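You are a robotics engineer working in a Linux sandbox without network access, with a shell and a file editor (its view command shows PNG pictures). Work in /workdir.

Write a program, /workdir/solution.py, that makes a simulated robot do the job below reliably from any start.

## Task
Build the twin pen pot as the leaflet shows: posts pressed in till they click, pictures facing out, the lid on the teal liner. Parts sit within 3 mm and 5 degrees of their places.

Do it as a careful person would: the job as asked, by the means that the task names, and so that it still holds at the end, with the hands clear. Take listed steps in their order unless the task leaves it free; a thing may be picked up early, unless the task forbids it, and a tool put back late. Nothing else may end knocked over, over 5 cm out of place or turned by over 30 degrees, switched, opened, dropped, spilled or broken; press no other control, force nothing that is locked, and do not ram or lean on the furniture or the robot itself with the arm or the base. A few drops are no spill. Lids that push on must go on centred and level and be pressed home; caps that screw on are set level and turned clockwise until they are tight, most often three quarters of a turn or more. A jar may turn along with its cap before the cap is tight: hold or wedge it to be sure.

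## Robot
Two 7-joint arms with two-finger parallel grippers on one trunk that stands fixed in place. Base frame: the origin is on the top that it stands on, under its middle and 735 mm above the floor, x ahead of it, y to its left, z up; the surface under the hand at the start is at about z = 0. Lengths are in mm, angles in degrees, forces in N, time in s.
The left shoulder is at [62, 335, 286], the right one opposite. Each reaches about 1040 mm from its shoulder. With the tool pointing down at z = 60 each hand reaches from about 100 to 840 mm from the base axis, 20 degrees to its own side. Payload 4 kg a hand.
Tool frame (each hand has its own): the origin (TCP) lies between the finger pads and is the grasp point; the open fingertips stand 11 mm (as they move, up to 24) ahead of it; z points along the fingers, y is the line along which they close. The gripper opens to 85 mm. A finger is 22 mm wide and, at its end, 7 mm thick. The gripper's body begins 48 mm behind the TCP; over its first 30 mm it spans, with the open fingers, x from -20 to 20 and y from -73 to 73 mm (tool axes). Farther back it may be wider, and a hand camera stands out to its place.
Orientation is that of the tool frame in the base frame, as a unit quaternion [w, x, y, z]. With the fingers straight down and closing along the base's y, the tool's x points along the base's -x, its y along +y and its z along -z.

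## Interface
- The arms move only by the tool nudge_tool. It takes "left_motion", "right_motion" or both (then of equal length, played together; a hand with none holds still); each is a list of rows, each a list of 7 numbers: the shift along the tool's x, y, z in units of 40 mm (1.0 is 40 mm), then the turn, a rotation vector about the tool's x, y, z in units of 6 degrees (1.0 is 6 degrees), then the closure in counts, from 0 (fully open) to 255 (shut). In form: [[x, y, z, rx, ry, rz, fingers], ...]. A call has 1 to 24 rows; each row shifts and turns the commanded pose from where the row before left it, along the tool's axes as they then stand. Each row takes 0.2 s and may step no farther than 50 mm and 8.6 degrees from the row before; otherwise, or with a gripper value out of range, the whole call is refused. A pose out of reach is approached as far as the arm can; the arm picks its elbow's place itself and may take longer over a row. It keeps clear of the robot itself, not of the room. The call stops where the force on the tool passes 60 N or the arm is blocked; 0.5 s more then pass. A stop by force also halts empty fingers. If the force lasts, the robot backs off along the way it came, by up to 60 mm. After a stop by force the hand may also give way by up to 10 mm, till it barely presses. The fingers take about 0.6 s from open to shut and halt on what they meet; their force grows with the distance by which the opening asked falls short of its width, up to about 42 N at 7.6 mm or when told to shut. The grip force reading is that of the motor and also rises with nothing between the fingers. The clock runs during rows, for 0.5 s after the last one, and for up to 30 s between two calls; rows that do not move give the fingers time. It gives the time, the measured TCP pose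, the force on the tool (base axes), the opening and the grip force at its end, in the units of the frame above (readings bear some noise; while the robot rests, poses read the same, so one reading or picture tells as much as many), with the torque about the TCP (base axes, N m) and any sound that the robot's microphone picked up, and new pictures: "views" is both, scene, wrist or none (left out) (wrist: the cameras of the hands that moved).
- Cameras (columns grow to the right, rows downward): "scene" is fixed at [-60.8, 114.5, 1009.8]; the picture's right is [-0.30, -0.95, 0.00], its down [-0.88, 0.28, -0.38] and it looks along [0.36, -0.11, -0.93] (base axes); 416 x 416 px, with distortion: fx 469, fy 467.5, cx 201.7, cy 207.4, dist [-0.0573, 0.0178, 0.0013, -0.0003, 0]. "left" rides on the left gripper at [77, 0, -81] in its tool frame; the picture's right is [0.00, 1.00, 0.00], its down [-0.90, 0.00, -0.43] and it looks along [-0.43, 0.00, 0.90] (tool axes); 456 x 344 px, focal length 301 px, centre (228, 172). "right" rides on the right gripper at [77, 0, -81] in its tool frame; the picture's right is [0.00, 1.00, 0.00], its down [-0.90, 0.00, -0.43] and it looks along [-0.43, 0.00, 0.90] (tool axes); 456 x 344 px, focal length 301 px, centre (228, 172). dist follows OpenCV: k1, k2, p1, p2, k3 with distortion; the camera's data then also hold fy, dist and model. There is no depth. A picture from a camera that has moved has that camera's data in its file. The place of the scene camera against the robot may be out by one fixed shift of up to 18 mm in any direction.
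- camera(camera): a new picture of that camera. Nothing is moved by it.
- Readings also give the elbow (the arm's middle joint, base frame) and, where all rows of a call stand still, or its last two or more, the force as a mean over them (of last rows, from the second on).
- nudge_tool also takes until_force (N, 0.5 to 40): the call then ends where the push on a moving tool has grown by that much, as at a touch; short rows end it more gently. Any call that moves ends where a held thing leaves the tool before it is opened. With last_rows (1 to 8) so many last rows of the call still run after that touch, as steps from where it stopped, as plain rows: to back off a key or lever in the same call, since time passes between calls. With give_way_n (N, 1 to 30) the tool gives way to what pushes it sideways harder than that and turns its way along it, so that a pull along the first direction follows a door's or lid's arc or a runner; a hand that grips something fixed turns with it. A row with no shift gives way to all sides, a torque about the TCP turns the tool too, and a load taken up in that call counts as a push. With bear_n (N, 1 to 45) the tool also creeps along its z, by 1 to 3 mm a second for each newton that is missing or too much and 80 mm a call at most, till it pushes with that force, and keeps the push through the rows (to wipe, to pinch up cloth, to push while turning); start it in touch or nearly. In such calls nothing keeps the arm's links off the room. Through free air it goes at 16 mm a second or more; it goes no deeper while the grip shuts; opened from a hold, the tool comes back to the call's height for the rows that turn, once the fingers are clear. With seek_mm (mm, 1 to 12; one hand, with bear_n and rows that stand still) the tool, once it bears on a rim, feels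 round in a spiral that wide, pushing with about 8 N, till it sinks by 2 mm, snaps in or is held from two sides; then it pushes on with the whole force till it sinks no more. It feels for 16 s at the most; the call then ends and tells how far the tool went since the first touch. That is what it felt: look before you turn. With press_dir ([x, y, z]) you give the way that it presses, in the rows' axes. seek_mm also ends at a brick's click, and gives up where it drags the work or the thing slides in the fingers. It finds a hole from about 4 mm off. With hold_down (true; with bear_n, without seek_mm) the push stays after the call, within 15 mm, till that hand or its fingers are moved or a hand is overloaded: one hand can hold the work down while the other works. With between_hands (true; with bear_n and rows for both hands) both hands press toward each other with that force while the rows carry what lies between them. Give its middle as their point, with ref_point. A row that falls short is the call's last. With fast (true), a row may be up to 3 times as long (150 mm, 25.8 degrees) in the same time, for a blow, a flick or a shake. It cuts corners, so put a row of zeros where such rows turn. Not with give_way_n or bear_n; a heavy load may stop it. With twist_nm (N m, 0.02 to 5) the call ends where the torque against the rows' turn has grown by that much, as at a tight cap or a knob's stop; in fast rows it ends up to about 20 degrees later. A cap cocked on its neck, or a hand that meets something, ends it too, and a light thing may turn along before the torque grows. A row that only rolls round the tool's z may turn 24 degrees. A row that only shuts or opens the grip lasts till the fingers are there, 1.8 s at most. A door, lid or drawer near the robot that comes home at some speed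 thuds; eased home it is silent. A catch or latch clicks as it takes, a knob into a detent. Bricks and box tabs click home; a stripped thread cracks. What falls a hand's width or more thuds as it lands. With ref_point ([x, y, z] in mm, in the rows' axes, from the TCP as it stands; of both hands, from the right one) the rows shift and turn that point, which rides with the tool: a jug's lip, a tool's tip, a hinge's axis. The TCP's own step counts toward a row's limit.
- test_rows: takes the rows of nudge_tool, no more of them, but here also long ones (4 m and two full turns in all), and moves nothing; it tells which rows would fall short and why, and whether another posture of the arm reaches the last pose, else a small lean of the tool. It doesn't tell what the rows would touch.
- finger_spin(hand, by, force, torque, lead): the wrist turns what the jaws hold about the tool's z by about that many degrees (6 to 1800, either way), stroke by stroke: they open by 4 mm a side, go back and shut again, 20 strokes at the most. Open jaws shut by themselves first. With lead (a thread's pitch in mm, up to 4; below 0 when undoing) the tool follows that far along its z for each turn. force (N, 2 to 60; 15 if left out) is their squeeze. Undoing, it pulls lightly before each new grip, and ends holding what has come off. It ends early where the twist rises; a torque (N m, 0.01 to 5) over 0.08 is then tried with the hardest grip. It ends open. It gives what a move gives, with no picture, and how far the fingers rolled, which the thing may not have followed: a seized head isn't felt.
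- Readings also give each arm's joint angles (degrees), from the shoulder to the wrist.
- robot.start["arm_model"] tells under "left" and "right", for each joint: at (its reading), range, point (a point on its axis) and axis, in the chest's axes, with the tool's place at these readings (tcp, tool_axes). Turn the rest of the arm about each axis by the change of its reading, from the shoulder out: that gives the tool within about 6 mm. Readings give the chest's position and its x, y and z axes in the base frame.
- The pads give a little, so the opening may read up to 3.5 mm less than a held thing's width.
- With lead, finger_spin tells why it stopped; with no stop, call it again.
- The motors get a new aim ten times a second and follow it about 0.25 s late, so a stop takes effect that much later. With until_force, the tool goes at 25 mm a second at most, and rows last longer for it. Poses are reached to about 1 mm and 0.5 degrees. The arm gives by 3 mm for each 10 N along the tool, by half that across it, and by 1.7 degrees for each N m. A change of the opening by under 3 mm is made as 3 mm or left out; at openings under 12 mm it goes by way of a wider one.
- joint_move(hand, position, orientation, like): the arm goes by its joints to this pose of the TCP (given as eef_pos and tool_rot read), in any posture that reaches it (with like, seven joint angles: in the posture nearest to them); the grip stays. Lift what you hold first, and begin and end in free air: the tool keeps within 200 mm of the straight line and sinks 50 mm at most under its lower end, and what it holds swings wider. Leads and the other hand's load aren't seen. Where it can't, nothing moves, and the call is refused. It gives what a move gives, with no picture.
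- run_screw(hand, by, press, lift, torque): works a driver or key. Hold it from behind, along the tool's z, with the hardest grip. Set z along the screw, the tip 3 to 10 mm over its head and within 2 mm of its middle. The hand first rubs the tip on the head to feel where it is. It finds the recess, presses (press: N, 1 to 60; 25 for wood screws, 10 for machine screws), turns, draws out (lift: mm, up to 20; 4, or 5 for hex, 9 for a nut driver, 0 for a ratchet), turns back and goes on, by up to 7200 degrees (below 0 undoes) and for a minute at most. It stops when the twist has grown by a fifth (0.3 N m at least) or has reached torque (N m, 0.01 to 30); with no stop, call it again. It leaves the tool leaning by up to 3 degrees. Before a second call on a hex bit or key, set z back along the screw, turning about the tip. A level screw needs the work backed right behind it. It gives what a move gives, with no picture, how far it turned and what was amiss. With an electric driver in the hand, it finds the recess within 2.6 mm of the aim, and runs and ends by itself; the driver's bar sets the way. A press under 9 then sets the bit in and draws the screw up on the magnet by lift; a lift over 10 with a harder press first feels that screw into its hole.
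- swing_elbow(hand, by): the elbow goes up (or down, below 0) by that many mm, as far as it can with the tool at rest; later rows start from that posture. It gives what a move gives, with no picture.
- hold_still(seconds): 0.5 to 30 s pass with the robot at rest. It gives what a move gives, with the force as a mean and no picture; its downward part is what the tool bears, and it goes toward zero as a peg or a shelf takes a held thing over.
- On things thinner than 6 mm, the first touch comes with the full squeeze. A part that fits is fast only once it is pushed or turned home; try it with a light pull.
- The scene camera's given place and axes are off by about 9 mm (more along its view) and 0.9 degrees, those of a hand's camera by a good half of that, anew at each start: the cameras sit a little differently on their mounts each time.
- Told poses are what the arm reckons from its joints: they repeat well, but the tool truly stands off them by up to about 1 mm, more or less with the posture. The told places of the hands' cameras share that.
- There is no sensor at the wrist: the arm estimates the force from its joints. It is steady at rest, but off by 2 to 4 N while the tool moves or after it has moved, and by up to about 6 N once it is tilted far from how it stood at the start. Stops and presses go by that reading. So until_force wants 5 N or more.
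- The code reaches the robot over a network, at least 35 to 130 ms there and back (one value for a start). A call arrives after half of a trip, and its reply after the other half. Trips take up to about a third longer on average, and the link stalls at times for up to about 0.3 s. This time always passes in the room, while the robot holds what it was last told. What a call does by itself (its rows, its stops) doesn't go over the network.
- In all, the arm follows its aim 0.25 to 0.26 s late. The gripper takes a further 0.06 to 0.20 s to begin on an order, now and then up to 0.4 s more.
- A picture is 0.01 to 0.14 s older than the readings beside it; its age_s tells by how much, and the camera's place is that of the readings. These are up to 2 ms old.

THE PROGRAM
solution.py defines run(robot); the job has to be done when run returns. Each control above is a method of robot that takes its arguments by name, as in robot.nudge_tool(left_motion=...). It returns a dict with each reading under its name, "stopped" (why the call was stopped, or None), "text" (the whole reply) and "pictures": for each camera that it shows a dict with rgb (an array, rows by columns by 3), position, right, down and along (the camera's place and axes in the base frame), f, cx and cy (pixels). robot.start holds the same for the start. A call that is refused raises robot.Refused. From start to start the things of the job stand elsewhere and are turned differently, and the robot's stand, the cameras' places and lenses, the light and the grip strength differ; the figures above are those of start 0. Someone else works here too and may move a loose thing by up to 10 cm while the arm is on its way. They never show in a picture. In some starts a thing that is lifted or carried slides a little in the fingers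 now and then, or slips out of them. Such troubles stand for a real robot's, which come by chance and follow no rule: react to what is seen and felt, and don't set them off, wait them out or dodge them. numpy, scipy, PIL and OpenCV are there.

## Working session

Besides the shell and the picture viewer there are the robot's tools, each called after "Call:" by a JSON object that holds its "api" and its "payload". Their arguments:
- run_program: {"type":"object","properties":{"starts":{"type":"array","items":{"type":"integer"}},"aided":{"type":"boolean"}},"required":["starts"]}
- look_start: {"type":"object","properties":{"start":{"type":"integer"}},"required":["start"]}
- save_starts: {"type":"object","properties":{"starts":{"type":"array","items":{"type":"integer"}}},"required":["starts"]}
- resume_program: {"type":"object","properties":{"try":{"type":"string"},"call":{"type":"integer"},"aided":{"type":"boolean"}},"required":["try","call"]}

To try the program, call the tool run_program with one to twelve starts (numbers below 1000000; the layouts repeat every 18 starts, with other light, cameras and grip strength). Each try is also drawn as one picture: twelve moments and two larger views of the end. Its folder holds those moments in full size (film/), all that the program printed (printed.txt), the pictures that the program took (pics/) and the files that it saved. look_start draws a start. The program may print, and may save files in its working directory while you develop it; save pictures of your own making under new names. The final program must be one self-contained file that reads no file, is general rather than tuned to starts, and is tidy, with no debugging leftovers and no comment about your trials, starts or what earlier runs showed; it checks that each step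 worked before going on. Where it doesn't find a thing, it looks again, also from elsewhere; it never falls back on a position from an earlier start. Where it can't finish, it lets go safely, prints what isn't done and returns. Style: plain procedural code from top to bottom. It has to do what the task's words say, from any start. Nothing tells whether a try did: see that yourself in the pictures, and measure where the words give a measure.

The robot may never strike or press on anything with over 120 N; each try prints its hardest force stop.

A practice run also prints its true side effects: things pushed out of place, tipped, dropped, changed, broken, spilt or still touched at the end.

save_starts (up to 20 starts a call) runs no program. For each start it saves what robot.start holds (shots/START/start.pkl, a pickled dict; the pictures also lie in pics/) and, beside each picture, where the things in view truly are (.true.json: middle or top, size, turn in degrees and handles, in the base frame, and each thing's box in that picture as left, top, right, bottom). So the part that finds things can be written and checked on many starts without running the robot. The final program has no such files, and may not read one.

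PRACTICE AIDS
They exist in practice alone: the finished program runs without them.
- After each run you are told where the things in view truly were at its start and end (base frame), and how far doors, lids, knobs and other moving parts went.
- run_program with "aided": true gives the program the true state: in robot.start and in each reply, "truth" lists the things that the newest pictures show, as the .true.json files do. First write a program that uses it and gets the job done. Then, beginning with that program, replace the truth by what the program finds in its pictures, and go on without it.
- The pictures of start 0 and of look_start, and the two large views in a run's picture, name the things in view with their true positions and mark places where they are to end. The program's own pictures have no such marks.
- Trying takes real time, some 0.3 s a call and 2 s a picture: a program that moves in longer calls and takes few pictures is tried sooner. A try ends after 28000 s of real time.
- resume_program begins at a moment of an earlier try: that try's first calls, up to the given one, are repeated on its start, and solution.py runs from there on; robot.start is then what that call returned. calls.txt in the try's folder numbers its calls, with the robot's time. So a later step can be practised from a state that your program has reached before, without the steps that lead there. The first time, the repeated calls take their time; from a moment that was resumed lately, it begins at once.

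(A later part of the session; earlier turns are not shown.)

```bash
cd /workdir && ls && wc -l src/*.py && cat src/a_parts.py src/b_motion.py
```

```text
dev
mk.sh
pics
runs
shots
solution.py
src
src_v1
start0
  178 src/a_parts.py
  145 src/b_motion.py
  197 src/c_vision.py
   54 src/d_hand.py
  150 src/e_world.py
  288 src/f_job.py
 1012 total
"""Builds the twin pen pot: posts, pink panels, picture panels, top frame, liners, lid.

Each part is found by matching its known shape to the pictures of the hand cameras, which are
first calibrated on the plinth. Lengths are in mm, angles in degrees, poses are 4 x 4 matrices.
"""
import functools
import itertools

import cv2
import numpy as np
from numpy.linalg import inv, norm
from scipy.optimize import least_squares
from scipy.spatial import cKDTree
from scipy.spatial.transform import Rotation


# ---------------------------------------------------------------- poses

def pose_of(shift=(0, 0, 0), turn=(0, 0, 0)):
    pose = np.eye(4)
    pose[:3, :3] = cv2.Rodrigues(np.radians(np.array(turn, float)))[0]
    pose[:3, 3] = shift
    return pose


def at(x=0, y=0, z=0, yaw=0):
    return pose_of((x, y, z), (0, 0, yaw))


def pitched(angle):
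    return pose_of(turn=(0, angle, 0))


def turn_of(pose):
    return Rotation.from_matrix(pose[:3, :3]).as_rotvec(degrees=True)


def apply(pose, points):
    return np.asarray(points) @ pose[:3, :3].T + pose[:3, 3]


def apart(a, b):
    """The distance and the angle between two poses."""
    return norm(a[:3, 3] - b[:3, 3]), norm(turn_of(inv(a) @ b))


# ---------------------------------------------------------------- the kit

def box(x, y, low, high, size_x, size_y):
    return [(x - size_x / 2, y - size_y / 2, low), (x + size_x / 2, y + size_y / 2, high)]


def loop(corners):
    return list(zip(corners, corners[1:] + corners[:1]))


def rim(x, y, z, size_x, size_y):
    return loop([(x + a * size_x / 2, y + b * size_y / 2, z) for a, b in CORNERS])


def wires(solid):
    """The twelve edges of a box."""
    corners = itertools.product(*np.transpose(solid))
    return [(a, b) for a, b in itertools.combinations(corners, 2) if np.count_nonzero(np.subtract(a, b)) == 1]


def bounds_of(solids):
    return np.array([solids[:, 0].min(0), solids[:, 1].max(0)])


def shape_of(edges, solids):
    """Points along the edges of a part, with the boxes that it is made of."""
    points, ways, weights = [], [], []
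    for a, b in np.array(edges, float):
        length = norm(b - a)
        count = max(3, int(length / 2.5))
        margin = min(0.3, 1.5 / length)
        points += [a + t * (b - a) for t in np.linspace(margin, 1 - margin, count)]
        ways += [(b - a) / length] * count
        weights += [(3 / count) ** 0.5] * count
    solids = np.array(solids, float)
    return dict(points=np.array(points), ways=np.array(ways), weights=np.array(weights), solids=solids,
                bounds=bounds_of(solids))


def blocks(solids, marks=()):
    """A shape of plain boxes, with further edges on them."""
    return shape_of([edge for solid in solids for edge in wires(solid)] + list(marks), solids)


def post_shape():
    side = [((8, -8, 70), (8, -3.5, 70)), ((8, 3.5, 70), (8, 8, 70)), ((4, -3.5, 70), (4, 3.5, 70)),
            ((8, 8, 0), (8, 8, 70)), ((5, -5, -12), (5, 5, -12)), ((5, 5, -12), (5, 5, 0))]
    for s in (-1, 1):
        side += [((4, 3.5 * s, 70), (8, 3.5 * s, 70)), ((8, 2.4 * s, 0), (8, 2.4 * s, 66)),
                 ((8, 2.4 * s, 0), (8, 8 * s, 0))]
    edges = [apply(at(yaw=yaw), edge) for yaw in (0, 90, 180, 270) for edge in side]
    solids = [box(0, 0, -12, 0, 10, 10), box(0, 0, 0, 70, 8, 8), box(0, 0, 70, 73, 6, 6),
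              box(0, 0, 73, 75.5, 4.5, 4.5)]
    for a, b in CORNERS:
        solids += [box(5.2 * a, 5.2 * b, 0, 66, 5.6, 5.6), box(5.75 * a, 5.75 * b, 65, 70, 4.5, 4.5)]
    return shape_of(edges, solids)


CORNERS = [(-1, -1), (1, -1), (1, 1), (-1, 1)]
HOLES = [(x, y) for y in (-64, 0, 64) for x in (32, -32)]
PLINTH = blocks([box(0, 0, -26, 0, 96, 160)], [e for x, y in HOLES for e in rim(x, y, 0, 10.4, 10.4)])
PANEL = blocks([box(0, 0, 0, 69, 55, 4)])
FRAME = shape_of(wires(box(0, 0, 0, 6, 82, 146)) + [e for x, y in HOLES for e in rim(x, y, 6, 7.5, 7.5)]
                 + [e for y in (-32, 32) for z in (0, 6) for e in rim(0, y, z, 48, 48)],
                 [box(x, 0, 0, 6, 17, 146) for x in (-32.5, 32.5)]
                 + [box(0, y, 0, 6, 82, 17 if y else 16) for y in (-64.5, 0, 64.5)])
LINER = shape_of(wires(box(0, 0, 0, 88, 46, 46)) + rim(0, 0, 88, 42, 42),
                 [box(x, 0, 0, 88, 2, 46) for x in (-22, 22)] + [box(0, y, 0, 88, 46, 2) for y in (-22, 22)]
                 + [box(0, 0, 0, 2, 46, 46)])
LID = shape_of(wires(box(0, 0, 0, 3, 46, 46)),
               [box(0, 0, -7, 0, 41, 41), box(0, 0, 0, 3, 46, 46), box(0, 0, 3, 17.5, 14, 14)])
FLOOR = shape_of([((0, 0, 0), (1, 0, 0))], [box(0, 0, -200, 0, 2000, 2000)])

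# A part's origin lies in the face that it rests on in the pot (the plinth's in its top), and the
# fingers close along its y. rest: its origin over the mat as laid out; repeat: the turn after which
# it looks the same; width: between the fingers; hold: the level of the TCP; travel: from where it
# meets its seat to where it is home; push: the force that it is pressed home with.
KIT = {
    "plinth": dict(PLINTH, colour="brown", rest=26, repeat=180),
    "post": dict(post_shape(), colour="wood", rest=13, repeat=90, width=16, hold=63, travel=12, push=26),
    "pink panel": dict(PANEL, colour="pink", rest=0, repeat=180, width=4, hold=60, travel=70, push=8),
    "picture panel": dict(PANEL, colour="white", rest=0, repeat=180, width=4, hold=60, travel=70, push=8),
    "top frame": dict(FRAME, colour="white", rest=12, repeat=180, width=16, hold=14, travel=5.5, push=18),
    "teal liner": dict(LINER, colour="teal", rest=0, repeat=90, width=46, hold=98.5, travel=76, push=18),
    "red liner": dict(LINER, colour="red", rest=0, repeat=90, width=46, hold=98.5, travel=76, push=18),
    "lid": dict(LID, colour="white", rest=7, repeat=90, width=14, hold=28.5, travel=7, push=24),
}

# Ranges of log(red / green), of log(blue / green) and of the brightness over the picture's median.
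COLOURS = {
    "brown": [(0.03, 0.6), (-0.5, 0.08), (0.2, 1.9)],
    "wood": [(0.08, 0.55), (-0.85, -0.14), (0.5, 9)],
    "pink": [(0.3, 0.8), (-0.17, 0.3), (0.5, 9)],
    "white": [(-0.13, 0.14), (-0.18, 0.14), (1.05, 9)],
    "teal": [(-2.5, -0.35), (-0.2, 0.2), (0.1, 9)],
    "red": [(0.68, 3), (-0.25, 0.5), (0.1, 9)],
}

# The leaflet's steps: which part goes where on the plinth. A panel's picture is on its +y face.
STEPS = ([("post", at(x, y)) for x, y in HOLES]
         + [("pink panel", at(0, y)) for y in (64, 0, -64)]
         + [("picture panel", at(x, y, 0, -90 * np.sign(x))) for x in (-32, 32) for y in (32, -32)]
         + [("top frame", at(z=70)), ("teal liner", at(0, -32, 0, 90)), ("red liner", at(0, 32, 0, 90)),
            ("lid", at(0, -32, 88))])


# ---------------------------------------------------------------- the hands

SIDE = {"left": 1, "right": -1}
DOWN = pitched(180)
PAD = 10        # the middle of the pads' hold, ahead of the TCP
WRIST = 310     # the wrist joint, behind the TCP


def finger_reach(opening):
    """How far the fingertips stand ahead of the TCP."""
    return np.sqrt(57 ** 2 - (opening / 2 - 5) ** 2) - 33


def finger_solids(opening):
    tip, inner = finger_reach(opening), opening / 2
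    layers = [(0, 7.5, 11, 0), (6, 16, 8, -7), (8, 24, 14, -34), (12, 50, 20, -52)]
    return np.array([box(0, s * (inner + (a + b) / 2), -48, tip + end, 2 * half, b - a)
                     for s in (-1, 1) for a, b, half, end in layers])


@functools.cache
def hand_shape(opening):
    """The fingers, the gripper's body and the camera."""
    return blocks(list(finger_solids(opening)) + [box(0, 0, -78, -48, 40, 130), box(0, 0, -160, -78, 80, 84),
                                                  box(75, 0, -115, -62, 46, 50)])


def tool_pose(reply, hand):
    w, x, y, z = reply[hand + "_tool_rot"]
    return pose_of(reply[hand + "_eef_pos"], Rotation.from_quat([x, y, z, w]).as_rotvec(degrees=True))


def tool_now(job, hand):
    return tool_pose(job["reply"], hand)


def opening_now(job, hand):
    return job["reply"][hand + "_gripper_width"]


def wrist_of(job, hand, tool):
    """Where the wrist is from the shoulder, and that direction's bearing."""
    wrist = apply(tool, (0, 0, -WRIST)) - job["shoulder"][hand]
    return wrist, np.degrees(np.arctan2(wrist[1], wrist[0]))


def stance_of(job, hand, tool):
    """A tool pose as place, lean and yaw, with the yaw counted within the wrist's one turn."""
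    axis = np.cross(tool[:3, 2], (0, 0, 1))
    lean = axis / (norm(axis) + 1e-12) * np.degrees(np.arctan2(norm(axis), -tool[2, 2]))
    upright = pose_of(turn=-lean) @ tool
    yaw = np.degrees(np.arctan2(-upright[1, 0], -upright[0, 0]))
    bearing = wrist_of(job, hand, tool)[1]
    return np.r_[tool[:3, 3], lean, bearing + (yaw - bearing) % 360]


def ease_of(job, hand, tool):
    """How far the arm is from its limits at a tool pose: below 0 out of reach, 1 at ease."""
    wrist, bearing = wrist_of(job, hand, tool)
    span = norm(wrist)
    twist = stance_of(job, hand, tool)[6] - bearing
    upper, fore = job["arm"]
    rise = np.arcsin(wrist[2] / span) + np.arccos(min((upper ** 2 + span ** 2 - fore ** 2) / (2 * upper * span), 1))
    elbow = apply(at(yaw=bearing), (upper * np.cos(rise), 0, upper * np.sin(rise)))
    bend = np.degrees(np.arccos(np.clip((wrist - elbow) @ tool[:3, 2] / fore, -1, 1)))
    return min((span - 255) / 40, (705 - span) / 60, (165 - abs(twist - 180)) / 30, (113 - bend) / 15, 1)


# ---------------------------------------------------------------- moving

def line(job, hand, start, end, step):
    """The poses of the rows from one tool pose to another, with a soft start and end."""
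    a, b = stance_of(job, hand, start), stance_of(job, hand, end)
    count = int(np.ceil(max(norm((b - a)[:3]) / step, (norm((b - a)[3:6]) + abs(b - a)[6]) / 8.2, 1)))
    stances = [a + (b - a) * t for t in np.r_[(np.arange(count) + 0.5) / count, 1]]
    return [pose_of(s[:3], s[3:6]) @ at(yaw=s[6]) @ DOWN for s in stances]


def drive(job, hand, path, views="none", **options):
    """Takes the tool through the poses, one a row. Tells whether it arrived."""
    steps = [inv(a) @ b for a, b in zip([job["aim"][hand]] + path, path)]
    rows = [np.r_[s[:3, 3] / 40, turn_of(s) / 6, job["closure"][hand]].tolist() for s in steps]
    stopped = None
    while rows and not stopped:
        batch, rows = rows[:24], rows[24:]
        reply = job["robot"].nudge_tool(**{hand + "_motion": batch}, views="none" if rows else views, **options)
        job["reply"], stopped = reply, reply["stopped"]
        job["heard"] += [text for text in reply["text"].splitlines() if text.startswith("heard")]
    distance, angle = apart(path[-1], tool_now(job, hand))
    job["aim"][hand] = tool_now(job, hand) if stopped or distance > 6 or angle > 2 else path[-1]
    return not stopped and distance <= 6 and angle <= 2


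def move(job, hand, goals, step=42, rest=0, **options):
    corners = [job["aim"][hand]] + goals
    path = [pose for a, b in zip(corners, goals) if max(apart(a, b)) > 0.01 for pose in line(job, hand, a, b, step)]
    return drive(job, hand, path + goals[-1:] * (rest if path else 1), **options)


def shake(goal):
    """A fading wobble about a pose, which frees the joints from sticking short of it."""
    return [at(*size * np.array([1, 0.8, 0.5])) @ goal for size in (1.2, -1, 0.8, -0.6, 0.4, -0.2, 0, 0)]


def closure_for(opening):
    return round(np.interp(opening, [0, 8.4, 25.2, 85], [255, 230, 180, 0]))


def grip(job, hand, opening):
    job["closure"][hand] = closure_for(opening)
    drive(job, hand, [job["aim"][hand]])


def raised(tool, level):
    return at(z=max(level - tool[2, 3], 0)) @ tool


def over_top(job, hand, goal, below=25):
    """The corners of a way to a pose on which what hangs that far below the TCP clears everything."""
    level = job["skyline"] + 22 + below
    return [raised(job["aim"][hand], level), raised(goal, level), goal]


def park_pose(hand):
    return at(360, 540 * SIDE[hand], 290, 90 * SIDE[hand]) @ DOWN


def unwind(job, hand):
    """Parks an arm at its own side, with its elbow straight up."""
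    side, tool = SIDE[hand], park_pose(hand)
    bearing = wrist_of(job, hand, tool)[1]
    twist = stance_of(job, hand, tool)[6] - bearing - 180
    job["reply"] = job["robot"].joint_move(
        hand=hand, position=tool[:3, 3].tolist(), like=[-side * bearing, 12, 0, 95, 0, 73, -side * twist],
        orientation=np.roll(Rotation.from_matrix(tool[:3, :3]).as_quat(), 1).tolist())
    job["aim"][hand] = tool_now(job, hand)


def park(job, hand):
    """Takes a hand out of the way to its own side, turning it no more than it has to."""
    goal = job["aim"][hand].copy()
    goal[:3, 3] = park_pose(hand)[:3, 3]
    if apart(goal, job["aim"][hand])[0] > 20:
        bearing = wrist_of(job, hand, park_pose(hand))[1]
        yaw = np.clip(stance_of(job, hand, job["aim"][hand])[6], bearing + 40, bearing + 320)
        move(job, hand, over_top(job, hand, at(*goal[:3, 3], yaw) @ DOWN))


def other_hand(hand):
    return "left" if hand == "right" else "right"


def look(job, hand, goals, settle=False):
    """Moves through the poses and takes a picture at rest at the last."""
    if settle:
        arrived = drive(job, hand, line(job, hand, job["aim"][hand], goals[-1], 5) + shake(goals[-1]), "wrist")
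    else:
        arrived = move(job, hand, goals, rest=2, views="wrist")
    if not arrived:
        drive(job, hand, [job["aim"][hand]], "wrist")
    distance, angle = apart(job["aim"][hand], tool_now(job, hand))
    if settle or distance > 1.3 or angle > 0.35:
        job["aim"][hand] = tool_now(job, hand)
    return view_of(job["reply"], hand)


def aimed_at(job, hand, target, distance, yaw, lean):
    """The tool pose from which the hand's camera sees a point in the clear part of its picture."""
    tool = at(yaw=yaw) @ pitched(lean) @ DOWN
    return at(*(target - apply(tool @ job["eye"][hand], (0, -0.1 * distance, distance)))) @ tool
```

```bash
cd /workdir && cat src/c_vision.py src/d_hand.py
```

```text
# ---------------------------------------------------------------- seeing

def view_of(reply, hand):
    picture = reply["pictures"][hand]
    told = at(*picture["position"])
    told[:3, :3] = np.array([picture["right"], picture["down"], picture["along"]]).T
    return dict(hand=hand, told=told, tool=tool_pose(reply, hand), image=picture["rgb"].astype(np.float32),
                f=picture["f"], centre=np.array([picture["cx"], picture["cy"]]),
                fingers=finger_solids(reply[hand + "_gripper_width"]))


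def camera_of(job, view):
    return view["told"] @ job["mount"][view["hand"]]


def project(view, camera, points):
    local = (points - camera[:3, 3]) @ camera[:3, :3]
    return local[..., :2] / np.maximum(local[..., 2:], 1) * view["f"] + view["centre"]


def sample(image, pixels, how=cv2.INTER_LINEAR):
    return cv2.remap(image, pixels.astype(np.float32), None, how, borderMode=cv2.BORDER_REPLICATE)


def in_picture(view, pixels):
    return ((pixels > 3) & (pixels < np.array(view["image"].shape[1::-1]) - 4)).all(-1)


def hidden(eye, points, pose, solids):
    """Which points lie behind one of the boxes, seen from the eye."""
    back = inv(pose)
    eye = apply(back, eye)
    rays = (apply(back, points) - eye)[:, None] + 1e-9
    a, b = (solids[:, 0] + 0.02 - eye) / rays, (solids[:, 1] - 0.02 - eye) / rays
    enter, leave = np.minimum(a, b).max(-1), np.maximum(a, b).min(-1)
    return ((enter < leave) & (enter < 1) & (leave > 0)).any(1)


def visible(job, view, part, pose, others):
    """The indices of a part's edge points that a view shows."""
    camera = camera_of(job, view)
    points = apply(pose, part["points"])
    keep = np.flatnonzero(in_picture(view, project(view, camera, points)))
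    screens = [(pose, part["solids"]), (view["tool"], view["fingers"])]
    for where, solids in screens + [(p, other["solids"]) for other, p in others]:
        keep = keep[~hidden(camera[:3, 3], points[keep], where, solids)]
    return keep


def colour_mask(view, colour):
    image = cv2.GaussianBlur(view["image"], (0, 0), 0.8) + 4
    light = image.mean(2)
    measures = np.log(image[..., 0] / image[..., 1]), np.log(image[..., 2] / image[..., 1]), light / np.median(light)
    return np.all([(m > low) & (m < high) for m, (low, high) in zip(measures, COLOURS[colour])], 0).astype(np.float32)


def edge_field(image):
    """Cosine and sine of twice the direction across the edge at each pixel, fading where there is none."""
    smooth = cv2.GaussianBlur(np.log(image + 25), (0, 0), 0.7)
    du, dv = cv2.Sobel(smooth, cv2.CV_32F, 1, 0) / 8, cv2.Sobel(smooth, cv2.CV_32F, 0, 1) / 8
    uu, vv, uv = (du * du).sum(2), (dv * dv).sum(2), (du * dv).sum(2)
    return np.dstack([uu - vv, 2 * uv]) / (uu + vv + 0.06 ** 2)[..., None]


def free_of_fingers(job, view):
    camera = camera_of(job, view)
    mask = np.ones(view["image"].shape[:2], np.float32)
    for solid in view["fingers"]:
        corners = project(view, camera, apply(view["tool"], list(itertools.product(*solid.T))))
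        cv2.fillConvexPoly(mask, cv2.convexHull(corners.astype(np.int32)), 0)
    return cv2.erode(mask, np.ones((5, 5)))


def plan_view(job, views, colour, grid):
    """Edges and colour of several views, laid over each other on a level grid."""
    total, weight = 0, 1e-3
    for view in views:
        camera = camera_of(job, view)
        pixels = project(view, camera, grid)
        trust = (sample(free_of_fingers(job, view), pixels) * in_picture(view, pixels)
                 * (300 / norm(grid - camera[:3, 3], axis=2)) ** 3)
        layers = np.dstack([edge_field(sample(view["image"], pixels)), sample(colour_mask(view, colour), pixels)])
        total, weight = total + layers * trust[..., None], weight + trust
    return (total / weight[..., None]).astype(np.float32)


def search(job, views, part, lying, area, count=1):
    """The best places in an area for a part that lies so over the base's origin, as (score, pose)."""
    points, ways = apply(lying, part["points"]), part["ways"] @ lying[:3, :3].T
    level = points[:, 2].max()
    top = points[:, 2] > level - 0.1
    spots = (points[top, 0] + 1j * points[top, 1])
    across = -(ways[top, 0] + 1j * ways[top, 1]) ** 2 * part["weights"][top] / part["weights"][top].sum()
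    faces = np.array([x + 1j * y for low, high in np.sort(apply(lying, part["solids"]), axis=1)
                      if abs(high[2] - level) < 0.1
                      for x in np.arange(low[0] + 1, high[0], 2) for y in np.arange(low[1] + 1, high[1], 2)])
    cell = 2.0 if abs(spots).max() > 60 else 1.0
    radius = int(abs(spots).max() / cell) + 2
    margin = radius * cell
    xs, ys = (np.arange(low - margin, high + margin, cell) for low, high in np.transpose(area))
    layers = plan_view(job, views, part["colour"], np.dstack(np.meshgrid(xs, ys, [level])))
    best, best_yaw = np.zeros((2, len(ys), len(xs)))
    repeat = part["repeat"] if abs(lying[2, 2]) > 0.99 else 360
    for yaw in np.linspace(0, repeat, int(repeat * radius / 90), endpoint=False):
        spin = np.exp(1j * np.radians(yaw))
        marks = [(spots, (across * spin ** 2).real), (spots, (across * spin ** 2).imag), (faces, 1 / len(faces))]
        answers = []
        for layer, (where, value) in enumerate(marks):
            cells = np.round(where * spin / cell) + radius * (1 + 1j)
            stencil = np.zeros((2 * radius + 1, 2 * radius + 1), np.float32)
            np.add.at(stencil, (cells.imag.astype(int), cells.real.astype(int)), value)
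            answers.append(cv2.filter2D(layers[..., layer], -1, stencil, borderType=cv2.BORDER_CONSTANT))
        score = (answers[0] + answers[1]) * np.minimum(answers[2] / 0.7, 1)
        best_yaw[score > best] = yaw
        best = np.maximum(best, score)
    best[:radius] = best[-radius:] = best[:, :radius] = best[:, -radius:] = 0
    found = []
    for _ in range(count):
        row, column = np.unravel_index(best.argmax(), best.shape)
        found.append((best[row, column], at(xs[column], ys[row], 0, best_yaw[row, column]) @ lying))
        cv2.circle(best, (int(column), int(row)), int(max(radius * 1.3, 22)), 0, -1)
    return found


def match_edges(job, view, part, pose, others, reach):
    """Looks across each visible edge of a part for the picture's edge, within reach (pixels)."""
    camera = camera_of(job, view)
    keep = visible(job, view, part, pose, others)
    points = part["points"][keep]
    pixels = project(view, camera, apply(pose, points))
    along = project(view, camera, apply(pose, points + 0.1 * part["ways"][keep])) - pixels
    along /= norm(along, axis=1, keepdims=True) + 1e-12
    across = along[:, ::-1] * [1, -1]
    match = dict(view=view, points=points, pixels=pixels, across=across, weights=part["weights"][keep],
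                 found=np.zeros(len(keep), bool))
    if not len(keep):
        return match
    a, b = cKDTree(pixels).query_pairs(4, output_type="ndarray").T
    gap = abs(((pixels[a] - pixels[b]) * across[a]).sum(1))
    merged = (abs((along[a] * along[b]).sum(1)) > 0.95) & (gap > 0.05) & (gap < 2)
    match["weights"][np.r_[a[merged], b[merged]]] *= 0.05
    steps = np.arange(-reach - 1, reach + 1.1, 0.5)
    line = pixels[:, None] + steps[:, None] * across[:, None]
    profile = sum(sample(view["image"], line + s * along[:, None], cv2.INTER_CUBIC) for s in (-1, 0, 1)) / 3
    slope = norm(profile[:, 2:] - profile[:, :-2], axis=2)
    before, here, after = slope[:, :-2], slope[:, 1:-1], slope[:, 2:]
    peaks = here * ((here >= before) & (here > after) & (here > 6)) * np.exp(-(steps[2:-2] / reach) ** 2)
    pick = np.arange(len(keep)), peaks.argmax(1)
    bend = np.minimum(before[pick] - 2 * here[pick] + after[pick], -1e-3)
    match["found"] = peaks[pick] > 0
    offset = (steps[2:-2][pick[1]] + 0.25 * (before[pick] - after[pick]) / bend) * match["found"]
    match["pixels"] = pixels + offset[:, None] * across
    return match


def misfit(match, camera, pose):
    """How far, in pixels, each edge point lies from the edge that was found for it."""
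    pixels = project(match["view"], camera, apply(pose, match["points"]))
    return ((pixels - match["pixels"]) * match["across"]).sum(1)


def penalty(match, camera, pose):
    """Least-squares terms for the misfit, in which stray matches count for little."""
    error = misfit(match, camera, pose) / 0.4
    return np.sign(error) * np.sqrt(np.log1p(error ** 2) * match["weights"]) * match["found"]


def agreement(job, matches, pose):
    """The share of a part's visible edges that the pictures confirm."""
    good = sum(m["weights"][m["found"] & (abs(misfit(m, camera_of(job, m["view"]), pose)) < 0.9)].sum()
               for m in matches)
    return good / (sum(m["weights"].sum() for m in matches) + 1)


def confirmed(job, view, part, pose, others):
    return agreement(job, [match_edges(job, view, part, pose, others, 1.5)], pose)


def refine(job, views, part, guess, slack, others=(), reaches=(4, 2.5, 1.5), pivot=None):
    """Fits a part's edges to the views. slack: the likely shifts and turns at the pivot. Gives pose, agreement."""
    pivot = guess if pivot is None else pivot
    arm = inv(pivot) @ guess
    change = np.zeros(6)

    def moved(x):
        return pivot @ pose_of(x[:3], x[3:]) @ arm

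    def terms(x):
        pose = moved(x)
        return np.concatenate([x / slack] + [penalty(m, camera_of(job, m["view"]), pose) for m in matches])

    for reach in reaches:
        matches = [match_edges(job, view, part, moved(change), others, reach) for view in views]
        change = least_squares(terms, change, max_nfev=25, xtol=1e-4).x
    return moved(change), agreement(job, matches, moved(change))



def cross_edges(part, grasp):
    """The part with only the edges that run from finger to finger: they show how far it has slid."""
    keep = abs(part["ways"] @ grasp[1, :3]) > 0.7
    return dict(part, **{key: part[key][keep] for key in ("points", "ways", "weights")})


def oddness(x, z, tilt):
    """How unlikely a slide in the fingers is: things slide mostly along them, and outward."""
    return 0.05 * (np.hypot(x / 1.5, tilt / 2.5) + np.maximum(-z, 0) / 4)


def likely_slide(job, view, part, grasp, depth):
    """The grasp, slid by about that depth, whose cross edges lie best on the picture's."""
    edges = cross_edges(part, grasp)
    keep = visible(job, view, edges, view["tool"] @ at(z=depth) @ grasp, ())
    keep = keep[::len(keep) // 60 + 1]
    if not len(keep):
        return grasp
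    points = apply(at(z=-PAD) @ grasp, edges["points"][keep])
    camera = inv(view["tool"]) @ camera_of(job, view)
    field = -edge_field(view["image"])[..., 0] * cv2.dilate(colour_mask(view, part["colour"]), np.ones((7, 7))).clip(0.7)
    tilts = np.arange(-16, 16.1, 0.5)
    offsets = np.stack(np.meshgrid(np.arange(-6, 6.1, 0.5), [0], np.arange(-3, 3.1, 0.5) + depth), -1).reshape(-1, 3)
    score = np.array([sample(field, project(view, camera, apply(at(z=PAD) @ pitched(tilt), points) + offsets[:, None]))
                      @ edges["weights"][keep] / edges["weights"][keep].sum()
                      - oddness(offsets[:, 0], offsets[:, 2], tilt) for tilt in tilts])
    i, j = np.unravel_index(score.argmax(), score.shape)
    return at(*offsets[j]) @ at(z=PAD) @ pitched(tilts[i]) @ at(z=-PAD) @ grasp


def grasp_seen(job, views, part, grasp, others):
    """The pose of the held part in the tool's frame. The first view is that of the hand which holds it."""
    own, tool = views[0], views[0]["tool"]
    pads = tool @ at(z=PAD)

    def fitted(guess, slack, bonus=0):
        pose = refine(job, views, part, tool @ guess, slack, others, (3, 2, 1.5), pads)[0]
        shares = [confirmed(job, view, part, pose, others) for view in views]
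        slide = inv(pads) @ pose @ inv(grasp) @ at(z=PAD)
        merit = shares[0] + 3 * sum(shares[1:]) + confirmed(job, own, cross_edges(part, grasp), pose, others)
        return merit + bonus - oddness(slide[0, 3], slide[2, 3], turn_of(slide)[1]), inv(tool) @ pose

    depths = np.arange(-3, finger_reach(part["width"]) - apply(grasp, part["bounds"])[:, 2].min(), 5)
    steady = fitted(grasp, [0.4, 0.3, 0.15, 0.3, 0.1, 1], 0.3 * len(views))
    guesses = [likely_slide(job, own, part, steady[1], depth) for depth in depths]
    if views[1:]:
        tries = [refine(job, views[1:], part, pads @ pitched(tilt) @ at(z=depth - PAD) @ steady[1],
                        [4, 0.3, 4, 0.3, 5, 1], others, (5, 2.5), pads) for depth in depths for tilt in (-9, 0, 9)]
        guesses = [inv(tool) @ pose for pose, _ in sorted(tries, key=lambda fit: fit[1])[-3:]]
    return max([steady] + [fitted(guess, [0.8, 0.3, 2, 0.3, 0.6, 1]) for guess in guesses], key=lambda fit: fit[0])[1]
```

```bash
cd /workdir && cat src/e_world.py src/f_job.py
```

```text
# ---------------------------------------------------------------- finding the things

WORK_AREA = np.array([(130, -440), (530, 440)])
STANDING = [3, 3, 0.4, 0.1, 0.1, 3]


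def around(pose, reach):
    return pose[:2, 3] + [[-reach], [reach]]


def wide_views(job, hand, shift=0):
    """Pictures of a hand's half of the table."""
    side, middle = SIDE[hand], WORK_AREA[:, 0].mean() + shift
    park(job, other_hand(hand))
    goals = [aimed_at(job, hand, (middle + x, side * y, 0), 410, side * yaw, 14)
             for x, y, yaw in ((20, 260, 115), (-10, 150, 60), (0, -40, 80))]
    return [look(job, hand, over_top(job, hand, goal)) for goal in goals]


def fit_mount(job, hand, matches):
    """The camera's mount and the plinth's pose that explain the plinth's edges in all views."""
    def unpack(x):
        return pose_of(x[:3], x[3:6]), job["plinth"] @ at(*x[6:])

    def errors(x):
        mount, plinth = unpack(x)
        return np.concatenate([x[:6] / [8, 8, 8, 1, 1, 1]] + [misfit(m, m["view"]["told"] @ mount, plinth)[m["found"]]
                                                              for m in matches])

    start = np.r_[job["mount"][hand][:3, 3], turn_of(job["mount"][hand]), np.zeros(4)]
    job["mount"][hand], job["plinth"] = unpack(least_squares(errors, start, loss="soft_l1", f_scale=0.3).x)


def calibrate(job, hand):
    """Finds how a hand's camera sits on its mount, from views of the plinth. Tells whether they agree."""
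    plinth, views, matches = KIT["plinth"], [], []
    for yaw, distance, lean in ((45, 215, -10), (100, 300, 20), (170, 215, -12), (235, 230, 18)):
        goal = aimed_at(job, hand, job["plinth"][:3, 3], distance, SIDE[hand] * yaw, lean)
        view = look(job, hand, over_top(job, hand, raised(goal, job["skyline"] + 47)))
        guesses = [search(job, [view], plinth, at(z=job["plinth"][2, 3] + rise), around(job["plinth"], 40))[0]
                   for rise in (-16, -8, 0, 8, 16)]
        pose, share = refine(job, [view], plinth, max(guesses, key=lambda g: g[0])[1], [5, 5, 10, 1, 1, 3])
        if share < 0.45:
            return False
        views.append(view)
        matches.append(match_edges(job, view, plinth, pose, (), 1.5))
    fit_mount(job, hand, matches)
    matches = [match_edges(job, view, plinth, job["plinth"], (), 1.5) for view in views]
    fit_mount(job, hand, matches)
    return min(agreement(job, [match], job["plinth"]) for match in matches) > 0.6


def spot_plinth(job, views):
    """Finds the plinth roughly, in single views of a camera that needn't be calibrated yet."""
    fits = [refine(job, [view], KIT["plinth"], guess, [5, 5, 15, 1, 1, 3]) for view in views for level in (24, 44)
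            for score, guess in search(job, [view], KIT["plinth"], at(z=level), WORK_AREA, 2) if score > 0.2]
    pose, share = max(fits, key=lambda fit: fit[1], default=(at(), 0))
    job["plinth"] = at(*pose[:3, 3], (turn_of(pose)[2] + 90) % 180 - 90)
    return share > 0.72


def get_bearings(job):
    """Finds the plinth and calibrates both cameras on it. Gives the wide views taken on the way."""
    all_views = []
    for hand in ("right", "left"):
        for shift in (0, 40, -40, 0):
            views = wide_views(job, hand, shift)
            if spot_plinth(job, views) and calibrate(job, hand):
                break
        else:
            raise RuntimeError("the plinth can't be found")
        all_views += views
    job["mat"] = job["plinth"][2, 3] - KIT["plinth"]["rest"]
    return all_views


def take_stock(job, views, kinds):
    """Notes where the parts of these kinds stand that are still to be used."""
    for kind in kinds:
        part = KIT[kind]
        wanted = [k for k, _ in STEPS[len(job["built"]):]].count(kind)
        found = search(job, views, part, at(z=job["mat"] + part["rest"]), WORK_AREA, wanted + 2)
        job["loose"][kind] = [pose for score, pose in found if score > 0.35 and not on_plinth(job, pose)][:wanted]


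def rack_of(poses, low, high, margin, slot):
    """The board that some parts of a kind stand in, as shape and pose."""
    spots = apply(inv(poses[0]), [pose[:3, 3] for pose in poses])[:, :2]
    board = box(*(spots.min(0) + spots.max(0)) / 2, low, high, *(np.ptp(spots, axis=0) + margin))
    return blocks([board], [edge for spot in spots for edge in rim(*spot, high, *slot)]), poses[0]


def note_stands(job):
    """Notes the racks and rails under the parts as they are laid out."""
    racks = [("post", -13, 0, (36, 36), (11, 11)), ("pink panel", 0, 12, (76, 36), (56, 5)),
             ("picture panel", 0, 12, (76, 36), (56, 5))]
    rails = blocks([box(0, y, -12, 0, 36, 8) for y in (-64, 64)])
    job["stands"] = ([rack_of(job["loose"][kind], *sizes) for kind, *sizes in racks if job["loose"][kind]]
                     + [(rails, pose) for pose in job["loose"]["top frame"]] + [(FLOOR, at(z=job["mat"]))])


def on_plinth(job, pose):
    return (abs(apply(inv(job["plinth"]), pose[:3, 3])[:2]) < PLINTH["bounds"][1, :2]).all()


def pot_shape(job, kinds):
    """The pot as built so far, with the edges of its parts of these kinds."""
    parts = [("plinth", at())] + job["built"]
    shown = [(KIT[kind], place) for kind, place in parts if kind in kinds]
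    solids = np.vstack([np.sort(apply(place, KIT[kind]["solids"]), axis=1) for kind, place in parts])
    return dict(points=np.vstack([apply(place, part["points"]) for part, place in shown]),
                ways=np.vstack([part["ways"] @ place[:3, :3].T for part, place in shown]),
                weights=np.concatenate([part["weights"] for part, _ in shown]),
                solids=solids, bounds=bounds_of(solids))


def loose_things(job, but=None):
    return [(KIT[kind], pose) for kind, poses in job["loose"].items() for pose in poses if pose is not but]


def all_things(job, but=None):
    return loose_things(job, but) + [(pot_shape(job, KIT), job["plinth"])] + job["stands"]


def pot_seen(job, views, guess, held=()):
    pot = pot_shape(job, ("plinth", "post", "top frame"))
    return refine(job, views, pot, guess, [2, 2, 0.7, 0.001, 0.001, 1.5], loose_things(job) + list(held))


def track_pot(job, view, held=()):
    """Updates the plinth's pose from a view. Tells whether the pot is seen about where it was."""
    pose, share = pot_seen(job, [view], job["plinth"], held)
    if share > 0.65:
        job["plinth"] = pose
    return share > 0.65


def views_around(job, hand, spot, distance):
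    """Pictures of a spot from all the sides that a hand can look from."""
    park(job, other_hand(hand))
    job["closure"][hand] = 0
    goals = []
    for yaw in range(0, 360, 72):
        choice = [raised(aimed_at(job, hand, spot, distance, yaw + distance, lean), job["skyline"] + 55) for lean in (-8, 5, 20)]
        goals += [goal for goal in choice if ease_of(job, hand, goal) > 0.2][:1]
    now = stance_of(job, hand, job["aim"][hand])[6]
    goals.sort(key=lambda goal: stance_of(job, hand, goal)[6], reverse=bool(now > 180 - 40 * SIDE[hand]))
    return [look(job, hand, over_top(job, hand, goal)) for goal in goals]


# ---------------------------------------------------------------- taking a part

def gap_between(a, b):
    """How far two things, each a shape and a pose, are from touching."""
    gaps = [50]
    for (edges, here), (body, there) in ((a, b), (b, a)):
        points = apply(inv(there) @ here, edges["points"])
        near = points[np.maximum(body["bounds"][0] - points, points - body["bounds"][1]).max(1) < 12][:, None]
        if len(near):
            gaps.append(np.maximum(body["solids"][:, 0] - near, near - body["solids"][:, 1]).max(2).min())
    return min(gaps)


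def clearance(tool, opening, things):
    return min(gap_between((hand_shape(opening), tool), thing) for thing in things)


def plan_grasp(job, kind, pose, place):
    """Chooses the hand and the way round that it takes the part and sets it in. Gives the load to be."""
    part = KIT[kind]
    high = job["skyline"] + 35 + part["hold"]
    turns = range(0, 360, part["repeat"])
    things = all_things(job, pose)
    options = []
    for hand, take, put, lean in itertools.product(SIDE, turns, turns, (0, -8, 8)):
        if (kind == "picture panel" and put != take) or ("liner" in kind and put % 180):
            continue
        holding = at(z=part["hold"] - PAD + abs(lean) / 8) @ pitched(lean) @ at(z=PAD) @ DOWN
        tools = [pose @ at(yaw=take) @ holding, job["plinth"] @ place @ at(yaw=put) @ holding]
        ease = min(ease_of(job, hand, raised(tool, level)) for tool in tools for level in (0, high))
        if ease <= 0:
            continue
        room = min(min(clearance(tool, part["width"] + 14, things) for tool in tools) / 8, 1)
        stances = np.array([stance_of(job, hand, tool) for tool in [job["aim"][hand]] + tools])
        effort = abs(np.diff(stances[:, 6])).sum() / 500 + norm(stances[1, :3] - stances[0, :3]) / 1000 + abs(lean) / 20
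        options.append((ease + 2 * room - effort, dict(hand=hand, kind=kind, part=part, tool=tools[0],
                                                       place=place @ at(yaw=put), grasp=inv(holding))))
    if not options:
        raise RuntimeError(f"the {kind} is out of reach")
    return max(options, key=lambda option: option[0])[1]


def side_station(job, hand):
    """Where a hand stands to see the faces of a panel that the other one holds over the pot."""
    return aimed_at(job, hand, apply(job["plinth"], (0, 0, 85)), 390, 180 + 54 * SIDE[hand], -40)


def make_room(job, load):
    """Parks the other hand, unless it stands well away at its station and is needed there."""
    helper = other_hand(load["hand"])
    standing_by = "panel" in load["kind"] and apart(job["aim"][helper], side_station(job, helper))[0] < 20
    if not standing_by or norm((job["aim"][helper] - load["tool"])[:2, 3]) < 350:
        park(job, helper)


def sight(job, view, kind, pose):
    """Looks for a standing part near where it was last seen. Gives its pose or None."""
    part = KIT[kind]
    score, guess = search(job, [view], part, at(z=pose[2, 3]), around(pose, 8))[0]
    found, share = refine(job, [view], part, guess, STANDING, all_things(job, pose))
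    if score < 0.2 or share < 0.55:
        return None
    return min((found @ at(yaw=yaw) for yaw in range(0, 360, part["repeat"])), key=lambda p: apart(p, pose)[1])


def shows_picture(job, view, pose):
    """Whether the face of a panel that a view shows is bluer at the sky's place than at its margin."""
    camera = camera_of(job, view)
    y = 2 * np.sign(apply(inv(pose), camera[:3, 3])[1])
    spots = [[(x, y, z) for x in range(-14, 15, 2)] for z in (54, 66)]
    colours = sample(view["image"], project(view, camera, apply(pose, spots))) + 4
    sky, margin = np.median(np.log(colours[..., 2] / colours[..., 0]), axis=1)
    return sky - margin > 0.15


def picture_forward(job, pose, place):
    """Looks at one face of a picture panel. Gives its pose with the picture on its +y face, or None."""
    load = plan_grasp(job, "picture panel", pose, place)
    hand = load["hand"]
    toward = -1 if pose[0, 1] > 0 else 1
    make_room(job, load)
    goal = at(*pose[:3, 1] * 75 * toward) @ at(z=75) @ load["tool"] @ at(x=-10)
    view = look(job, hand, over_top(job, hand, goal))
    found = sight(job, view, "picture panel", pose)
    if found is None or shows_picture(job, view, found) == (toward > 0):
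        return found
    return found @ at(yaw=180)


def holds(job, hand, part):
    return job["closure"][hand] == 255 and -2 < opening_now(job, hand) - part["width"] < 2.5


def take(job, kind, place):
    """Grips the next loose part of a kind. Gives the load, or None if the part wasn't there to take."""
    part, stock = KIT[kind], job["loose"][kind]
    opening = part["width"] + 14
    if kind == "picture panel":
        stock[0] = picture_forward(job, stock[0], place)
    hover = None
    for _ in range(4):
        if stock[0] is None:
            stock.clear()
            return None
        load = plan_grasp(job, kind, stock[0], place)
        hand, tool = load["hand"], load["tool"]
        last, hover = hover, raised(at(z=45) @ tool, job["skyline"] + 47)
        if last is not None and max(apart(job["aim"][hand], hover)) < 6:
            break
        make_room(job, load)
        job["closure"][hand] = closure_for(opening)
        stock[0] = sight(job, look(job, hand, over_top(job, hand, hover)), kind, stock[0])
    stock.pop(0)
    entry = at(z=part["bounds"][1, 2] - part["hold"] + finger_reach(opening) + 6) @ tool
    if move(job, hand, [entry], 20) and move(job, hand, [tool], 5, until_force=7):
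        grip(job, hand, 0)
        if holds(job, hand, part):
            miss = inv(tool_now(job, hand)) @ tool
            load["grasp"] = at(miss[0, 3], 0, miss[2, 3]) @ pitched(turn_of(miss)[1]) @ load["grasp"]
            return load
        grip(job, hand, opening)
    move(job, hand, [hover], 15)
    stock.clear()
    return None


# ---------------------------------------------------------------- setting a part in

HOVER = 3
SUPPORTS = {"post": ["plinth"], "pink panel": ["post"], "picture panel": ["post"], "top frame": ["plinth", "post"],
            "teal liner": ["top frame"], "red liner": ["top frame"], "lid": ["teal liner"]}


def side_view(job, load, held):
    """The other hand's picture of the load, with its camera placed by the pot."""
    helper = other_hand(load["hand"])
    station = side_station(job, helper)
    job["closure"][helper] = 0
    view = look(job, helper, [station if apart(job["aim"][helper], station)[0] > 20 else job["aim"][helper]])
    view["told"] = job["plinth"] @ inv(pot_seen(job, [view], job["plinth"], held)[0]) @ view["told"]
    return view


def measure(job, load, view):
    """Finds the held part and its seat in a view, and so the tool's pose with the part home."""
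    held = [(load["part"], view["tool"] @ load["grasp"]), (dict(solids=view["fingers"]), view["tool"])]
    if not track_pot(job, view, held):
        return False
    views = [view, side_view(job, load, held)] if "panel" in load["kind"] else [view]
    load["grasp"] = grasp_seen(job, views, load["part"], load["grasp"], held[1:])
    held[0] = (load["part"], view["tool"] @ load["grasp"])
    support = refine(job, [view], pot_shape(job, SUPPORTS[load["kind"]]), job["plinth"],
                     [0.7, 0.7, 0.05, 0.001, 0.001, 1], loose_things(job) + held, (3, 1.5))[0]
    load["home"] = support @ load["place"] @ inv(load["grasp"])
    return True


def carry(job, load):
    """Lifts the part out and brings it high over its seat. Tells whether it is still held."""
    hand, part = load["hand"], load["part"]
    below = max(np.ptp(part["bounds"][:, 2]) + 12, 50)
    move(job, hand, [at(z=16) @ job["aim"][hand]], 6)
    if not holds(job, hand, part):
        return False
    view = look(job, hand, over_top(job, hand, job["plinth"] @ load["place"] @ inv(load["grasp"]), below)[:2])
    if not holds(job, hand, part):
        return False
    if not measure(job, load, view):
        raise RuntimeError("the pot can't be found")
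    return True


def short_of_home(job, load):
    return tool_now(job, load["hand"])[2, 3] - load["home"][2, 3]


def line_up(job, load):
    """Brings the part just over the mouth of its seat, until a picture shows it there."""
    hand = load["hand"]
    lift = at(z=load["part"]["travel"] + HOVER)
    if short_of_home(job, load) > lift[2, 3] + 10:
        move(job, hand, [raised(load["home"], job["aim"][hand][2, 3] - 5), at(z=3) @ lift @ load["home"]], 20)
    for _ in range(4):
        view = look(job, hand, [lift @ load["home"]], settle=True)
        if not holds(job, hand, load["part"]) or not measure(job, load, view):
            return False
        distance, angle = apart(view["tool"], lift @ load["home"])
        if distance < 1 and angle < 1:
            break
    return True


def lower_in(job, load, offset):
    """Lowers the part into its seat with a slight circling. Tells how far short of home it stopped."""
    travel, home = load["part"]["travel"], load["home"]
    aside = apply(home @ load["grasp"], (*offset, 0)) - apply(home @ load["grasp"], (0, 0, 0))
    heights = travel + np.array([2.5, 1.8, 1.2, 0.7, 0.3, -0.1, -0.5, -0.9, -1.4, -2, -3])
    path = [at(*aside) @ at(0.4 * np.cos(2.2 * k), 0.4 * np.sin(2.2 * k), z) @ home for k, z in enumerate(heights)]
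    rest = np.r_[np.linspace(heights[-1], 2, int(travel / 4.5) + 1)[1:], np.arange(1, -3.1, -1)]
    drive(job, load["hand"], path + [at(z=z) @ at(*aside) @ home for z in rest], until_force=6)
    return short_of_home(job, load)


def press(job, hand, force):
    """Pushes straight down until the force has grown by about that much, and eases off again."""
    move(job, hand, [at(z=-3 - 0.36 * force) @ job["aim"][hand]], 1.2, until_force=min(force, 40))
    move(job, hand, [raised(job["aim"][hand], tool_now(job, hand)[2, 3])], 6)


def clicked(job):
    return any("snap" in text or "click" in text for text in job["heard"])


def push_through(job, load):
    """Pushes a part that has entered a tight seat on, with up to 40 N."""
    hand = load["hand"]
    move(job, hand, [at(z=-short_of_home(job, load)) @ job["aim"][hand]], 3, until_force=40)
    if short_of_home(job, load) > 1.5 and job["reply"][hand + "_contact_force"][2] < 35:
        press(job, hand, 40 - job["reply"][hand + "_contact_force"][2])
    return short_of_home(job, load)


def insert(job, load):
    """Sets the held part into its seat. Tells whether it went in."""
    hand, part = load["hand"], load["part"]
    for offset in [(0, 0), (0, 0), (0.5, 0), (-0.5, 0), (0, 0.5), (0, -0.5), (1, 0), (-1, 0), (1.6, 0), (-1.6, 0)]:
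        if not line_up(job, load):
            return False
        short = lower_in(job, load, offset)
        if 2 < short < part["travel"] - 1.8:
            short = push_through(job, load)
        if short < min(part["travel"] / 2, 4):
            return True
        move(job, hand, [raised(job["aim"][hand], load["home"][2, 3] + part["travel"] + HOVER)], 8)
    raise RuntimeError(f"the {load['kind']} won't go in")


def fit_part(job, kind, place):
    part = KIT[kind]
    for shift in (0, 40, -40):
        load = take(job, kind, place) if job["loose"][kind] else None
        if load:
            break
        take_stock(job, [view for hand in SIDE for view in wide_views(job, hand, shift)], dict(STEPS))
    else:
        raise RuntimeError(f"the {kind} wasn't taken")
    hand = load["hand"]
    job["heard"] = []
    if not carry(job, load) or not insert(job, load):
        raise RuntimeError(f"the {kind} was lost")
    press(job, hand, part["push"])
    short = short_of_home(job, load)
    grip(job, hand, part["width"] + 12)
    view = look(job, hand, [at(z=35) @ job["aim"][hand], at(z=70) @ job["aim"][hand]])
    job["built"].append((kind, place))
    track_pot(job, view)
    job["skyline"] = max(job["skyline"], apply(job["plinth"] @ place, part["bounds"])[1, 2])
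    if short > 1.5 or kind == "post" and not clicked(job):
        print("NOT HOME", kind, short)


def build(job):
    for hand in SIDE:
        unwind(job, hand)
    take_stock(job, get_bearings(job), dict(STEPS))
    note_stands(job)
    for kind, place in STEPS:
        fit_part(job, kind, place)


def run(robot):
    start = robot.start
    joints = {hand: np.array(start["arm_model"][hand]["point"]) + start["chest position"] for hand in SIDE}
    job = dict(robot=robot, reply=start, heard=[], built=[], loose={}, stands=[], skyline=100,
               shoulder={hand: joints[hand][1] for hand in SIDE},
               arm=norm(np.diff(joints["left"][[1, 3, 5]], axis=0), axis=1),
               aim={hand: tool_pose(start, hand) for hand in SIDE},
               closure={hand: 0 for hand in SIDE},
               eye={hand: inv(tool_pose(start, hand)) @ view_of(start, hand)["told"] for hand in SIDE},
               mount={hand: at() for hand in SIDE})
    try:
        build(job)
    except (RuntimeError, robot.Refused) as trouble:
        print("Not done:", trouble)
        return
    for hand in SIDE:
        park(job, hand)
```

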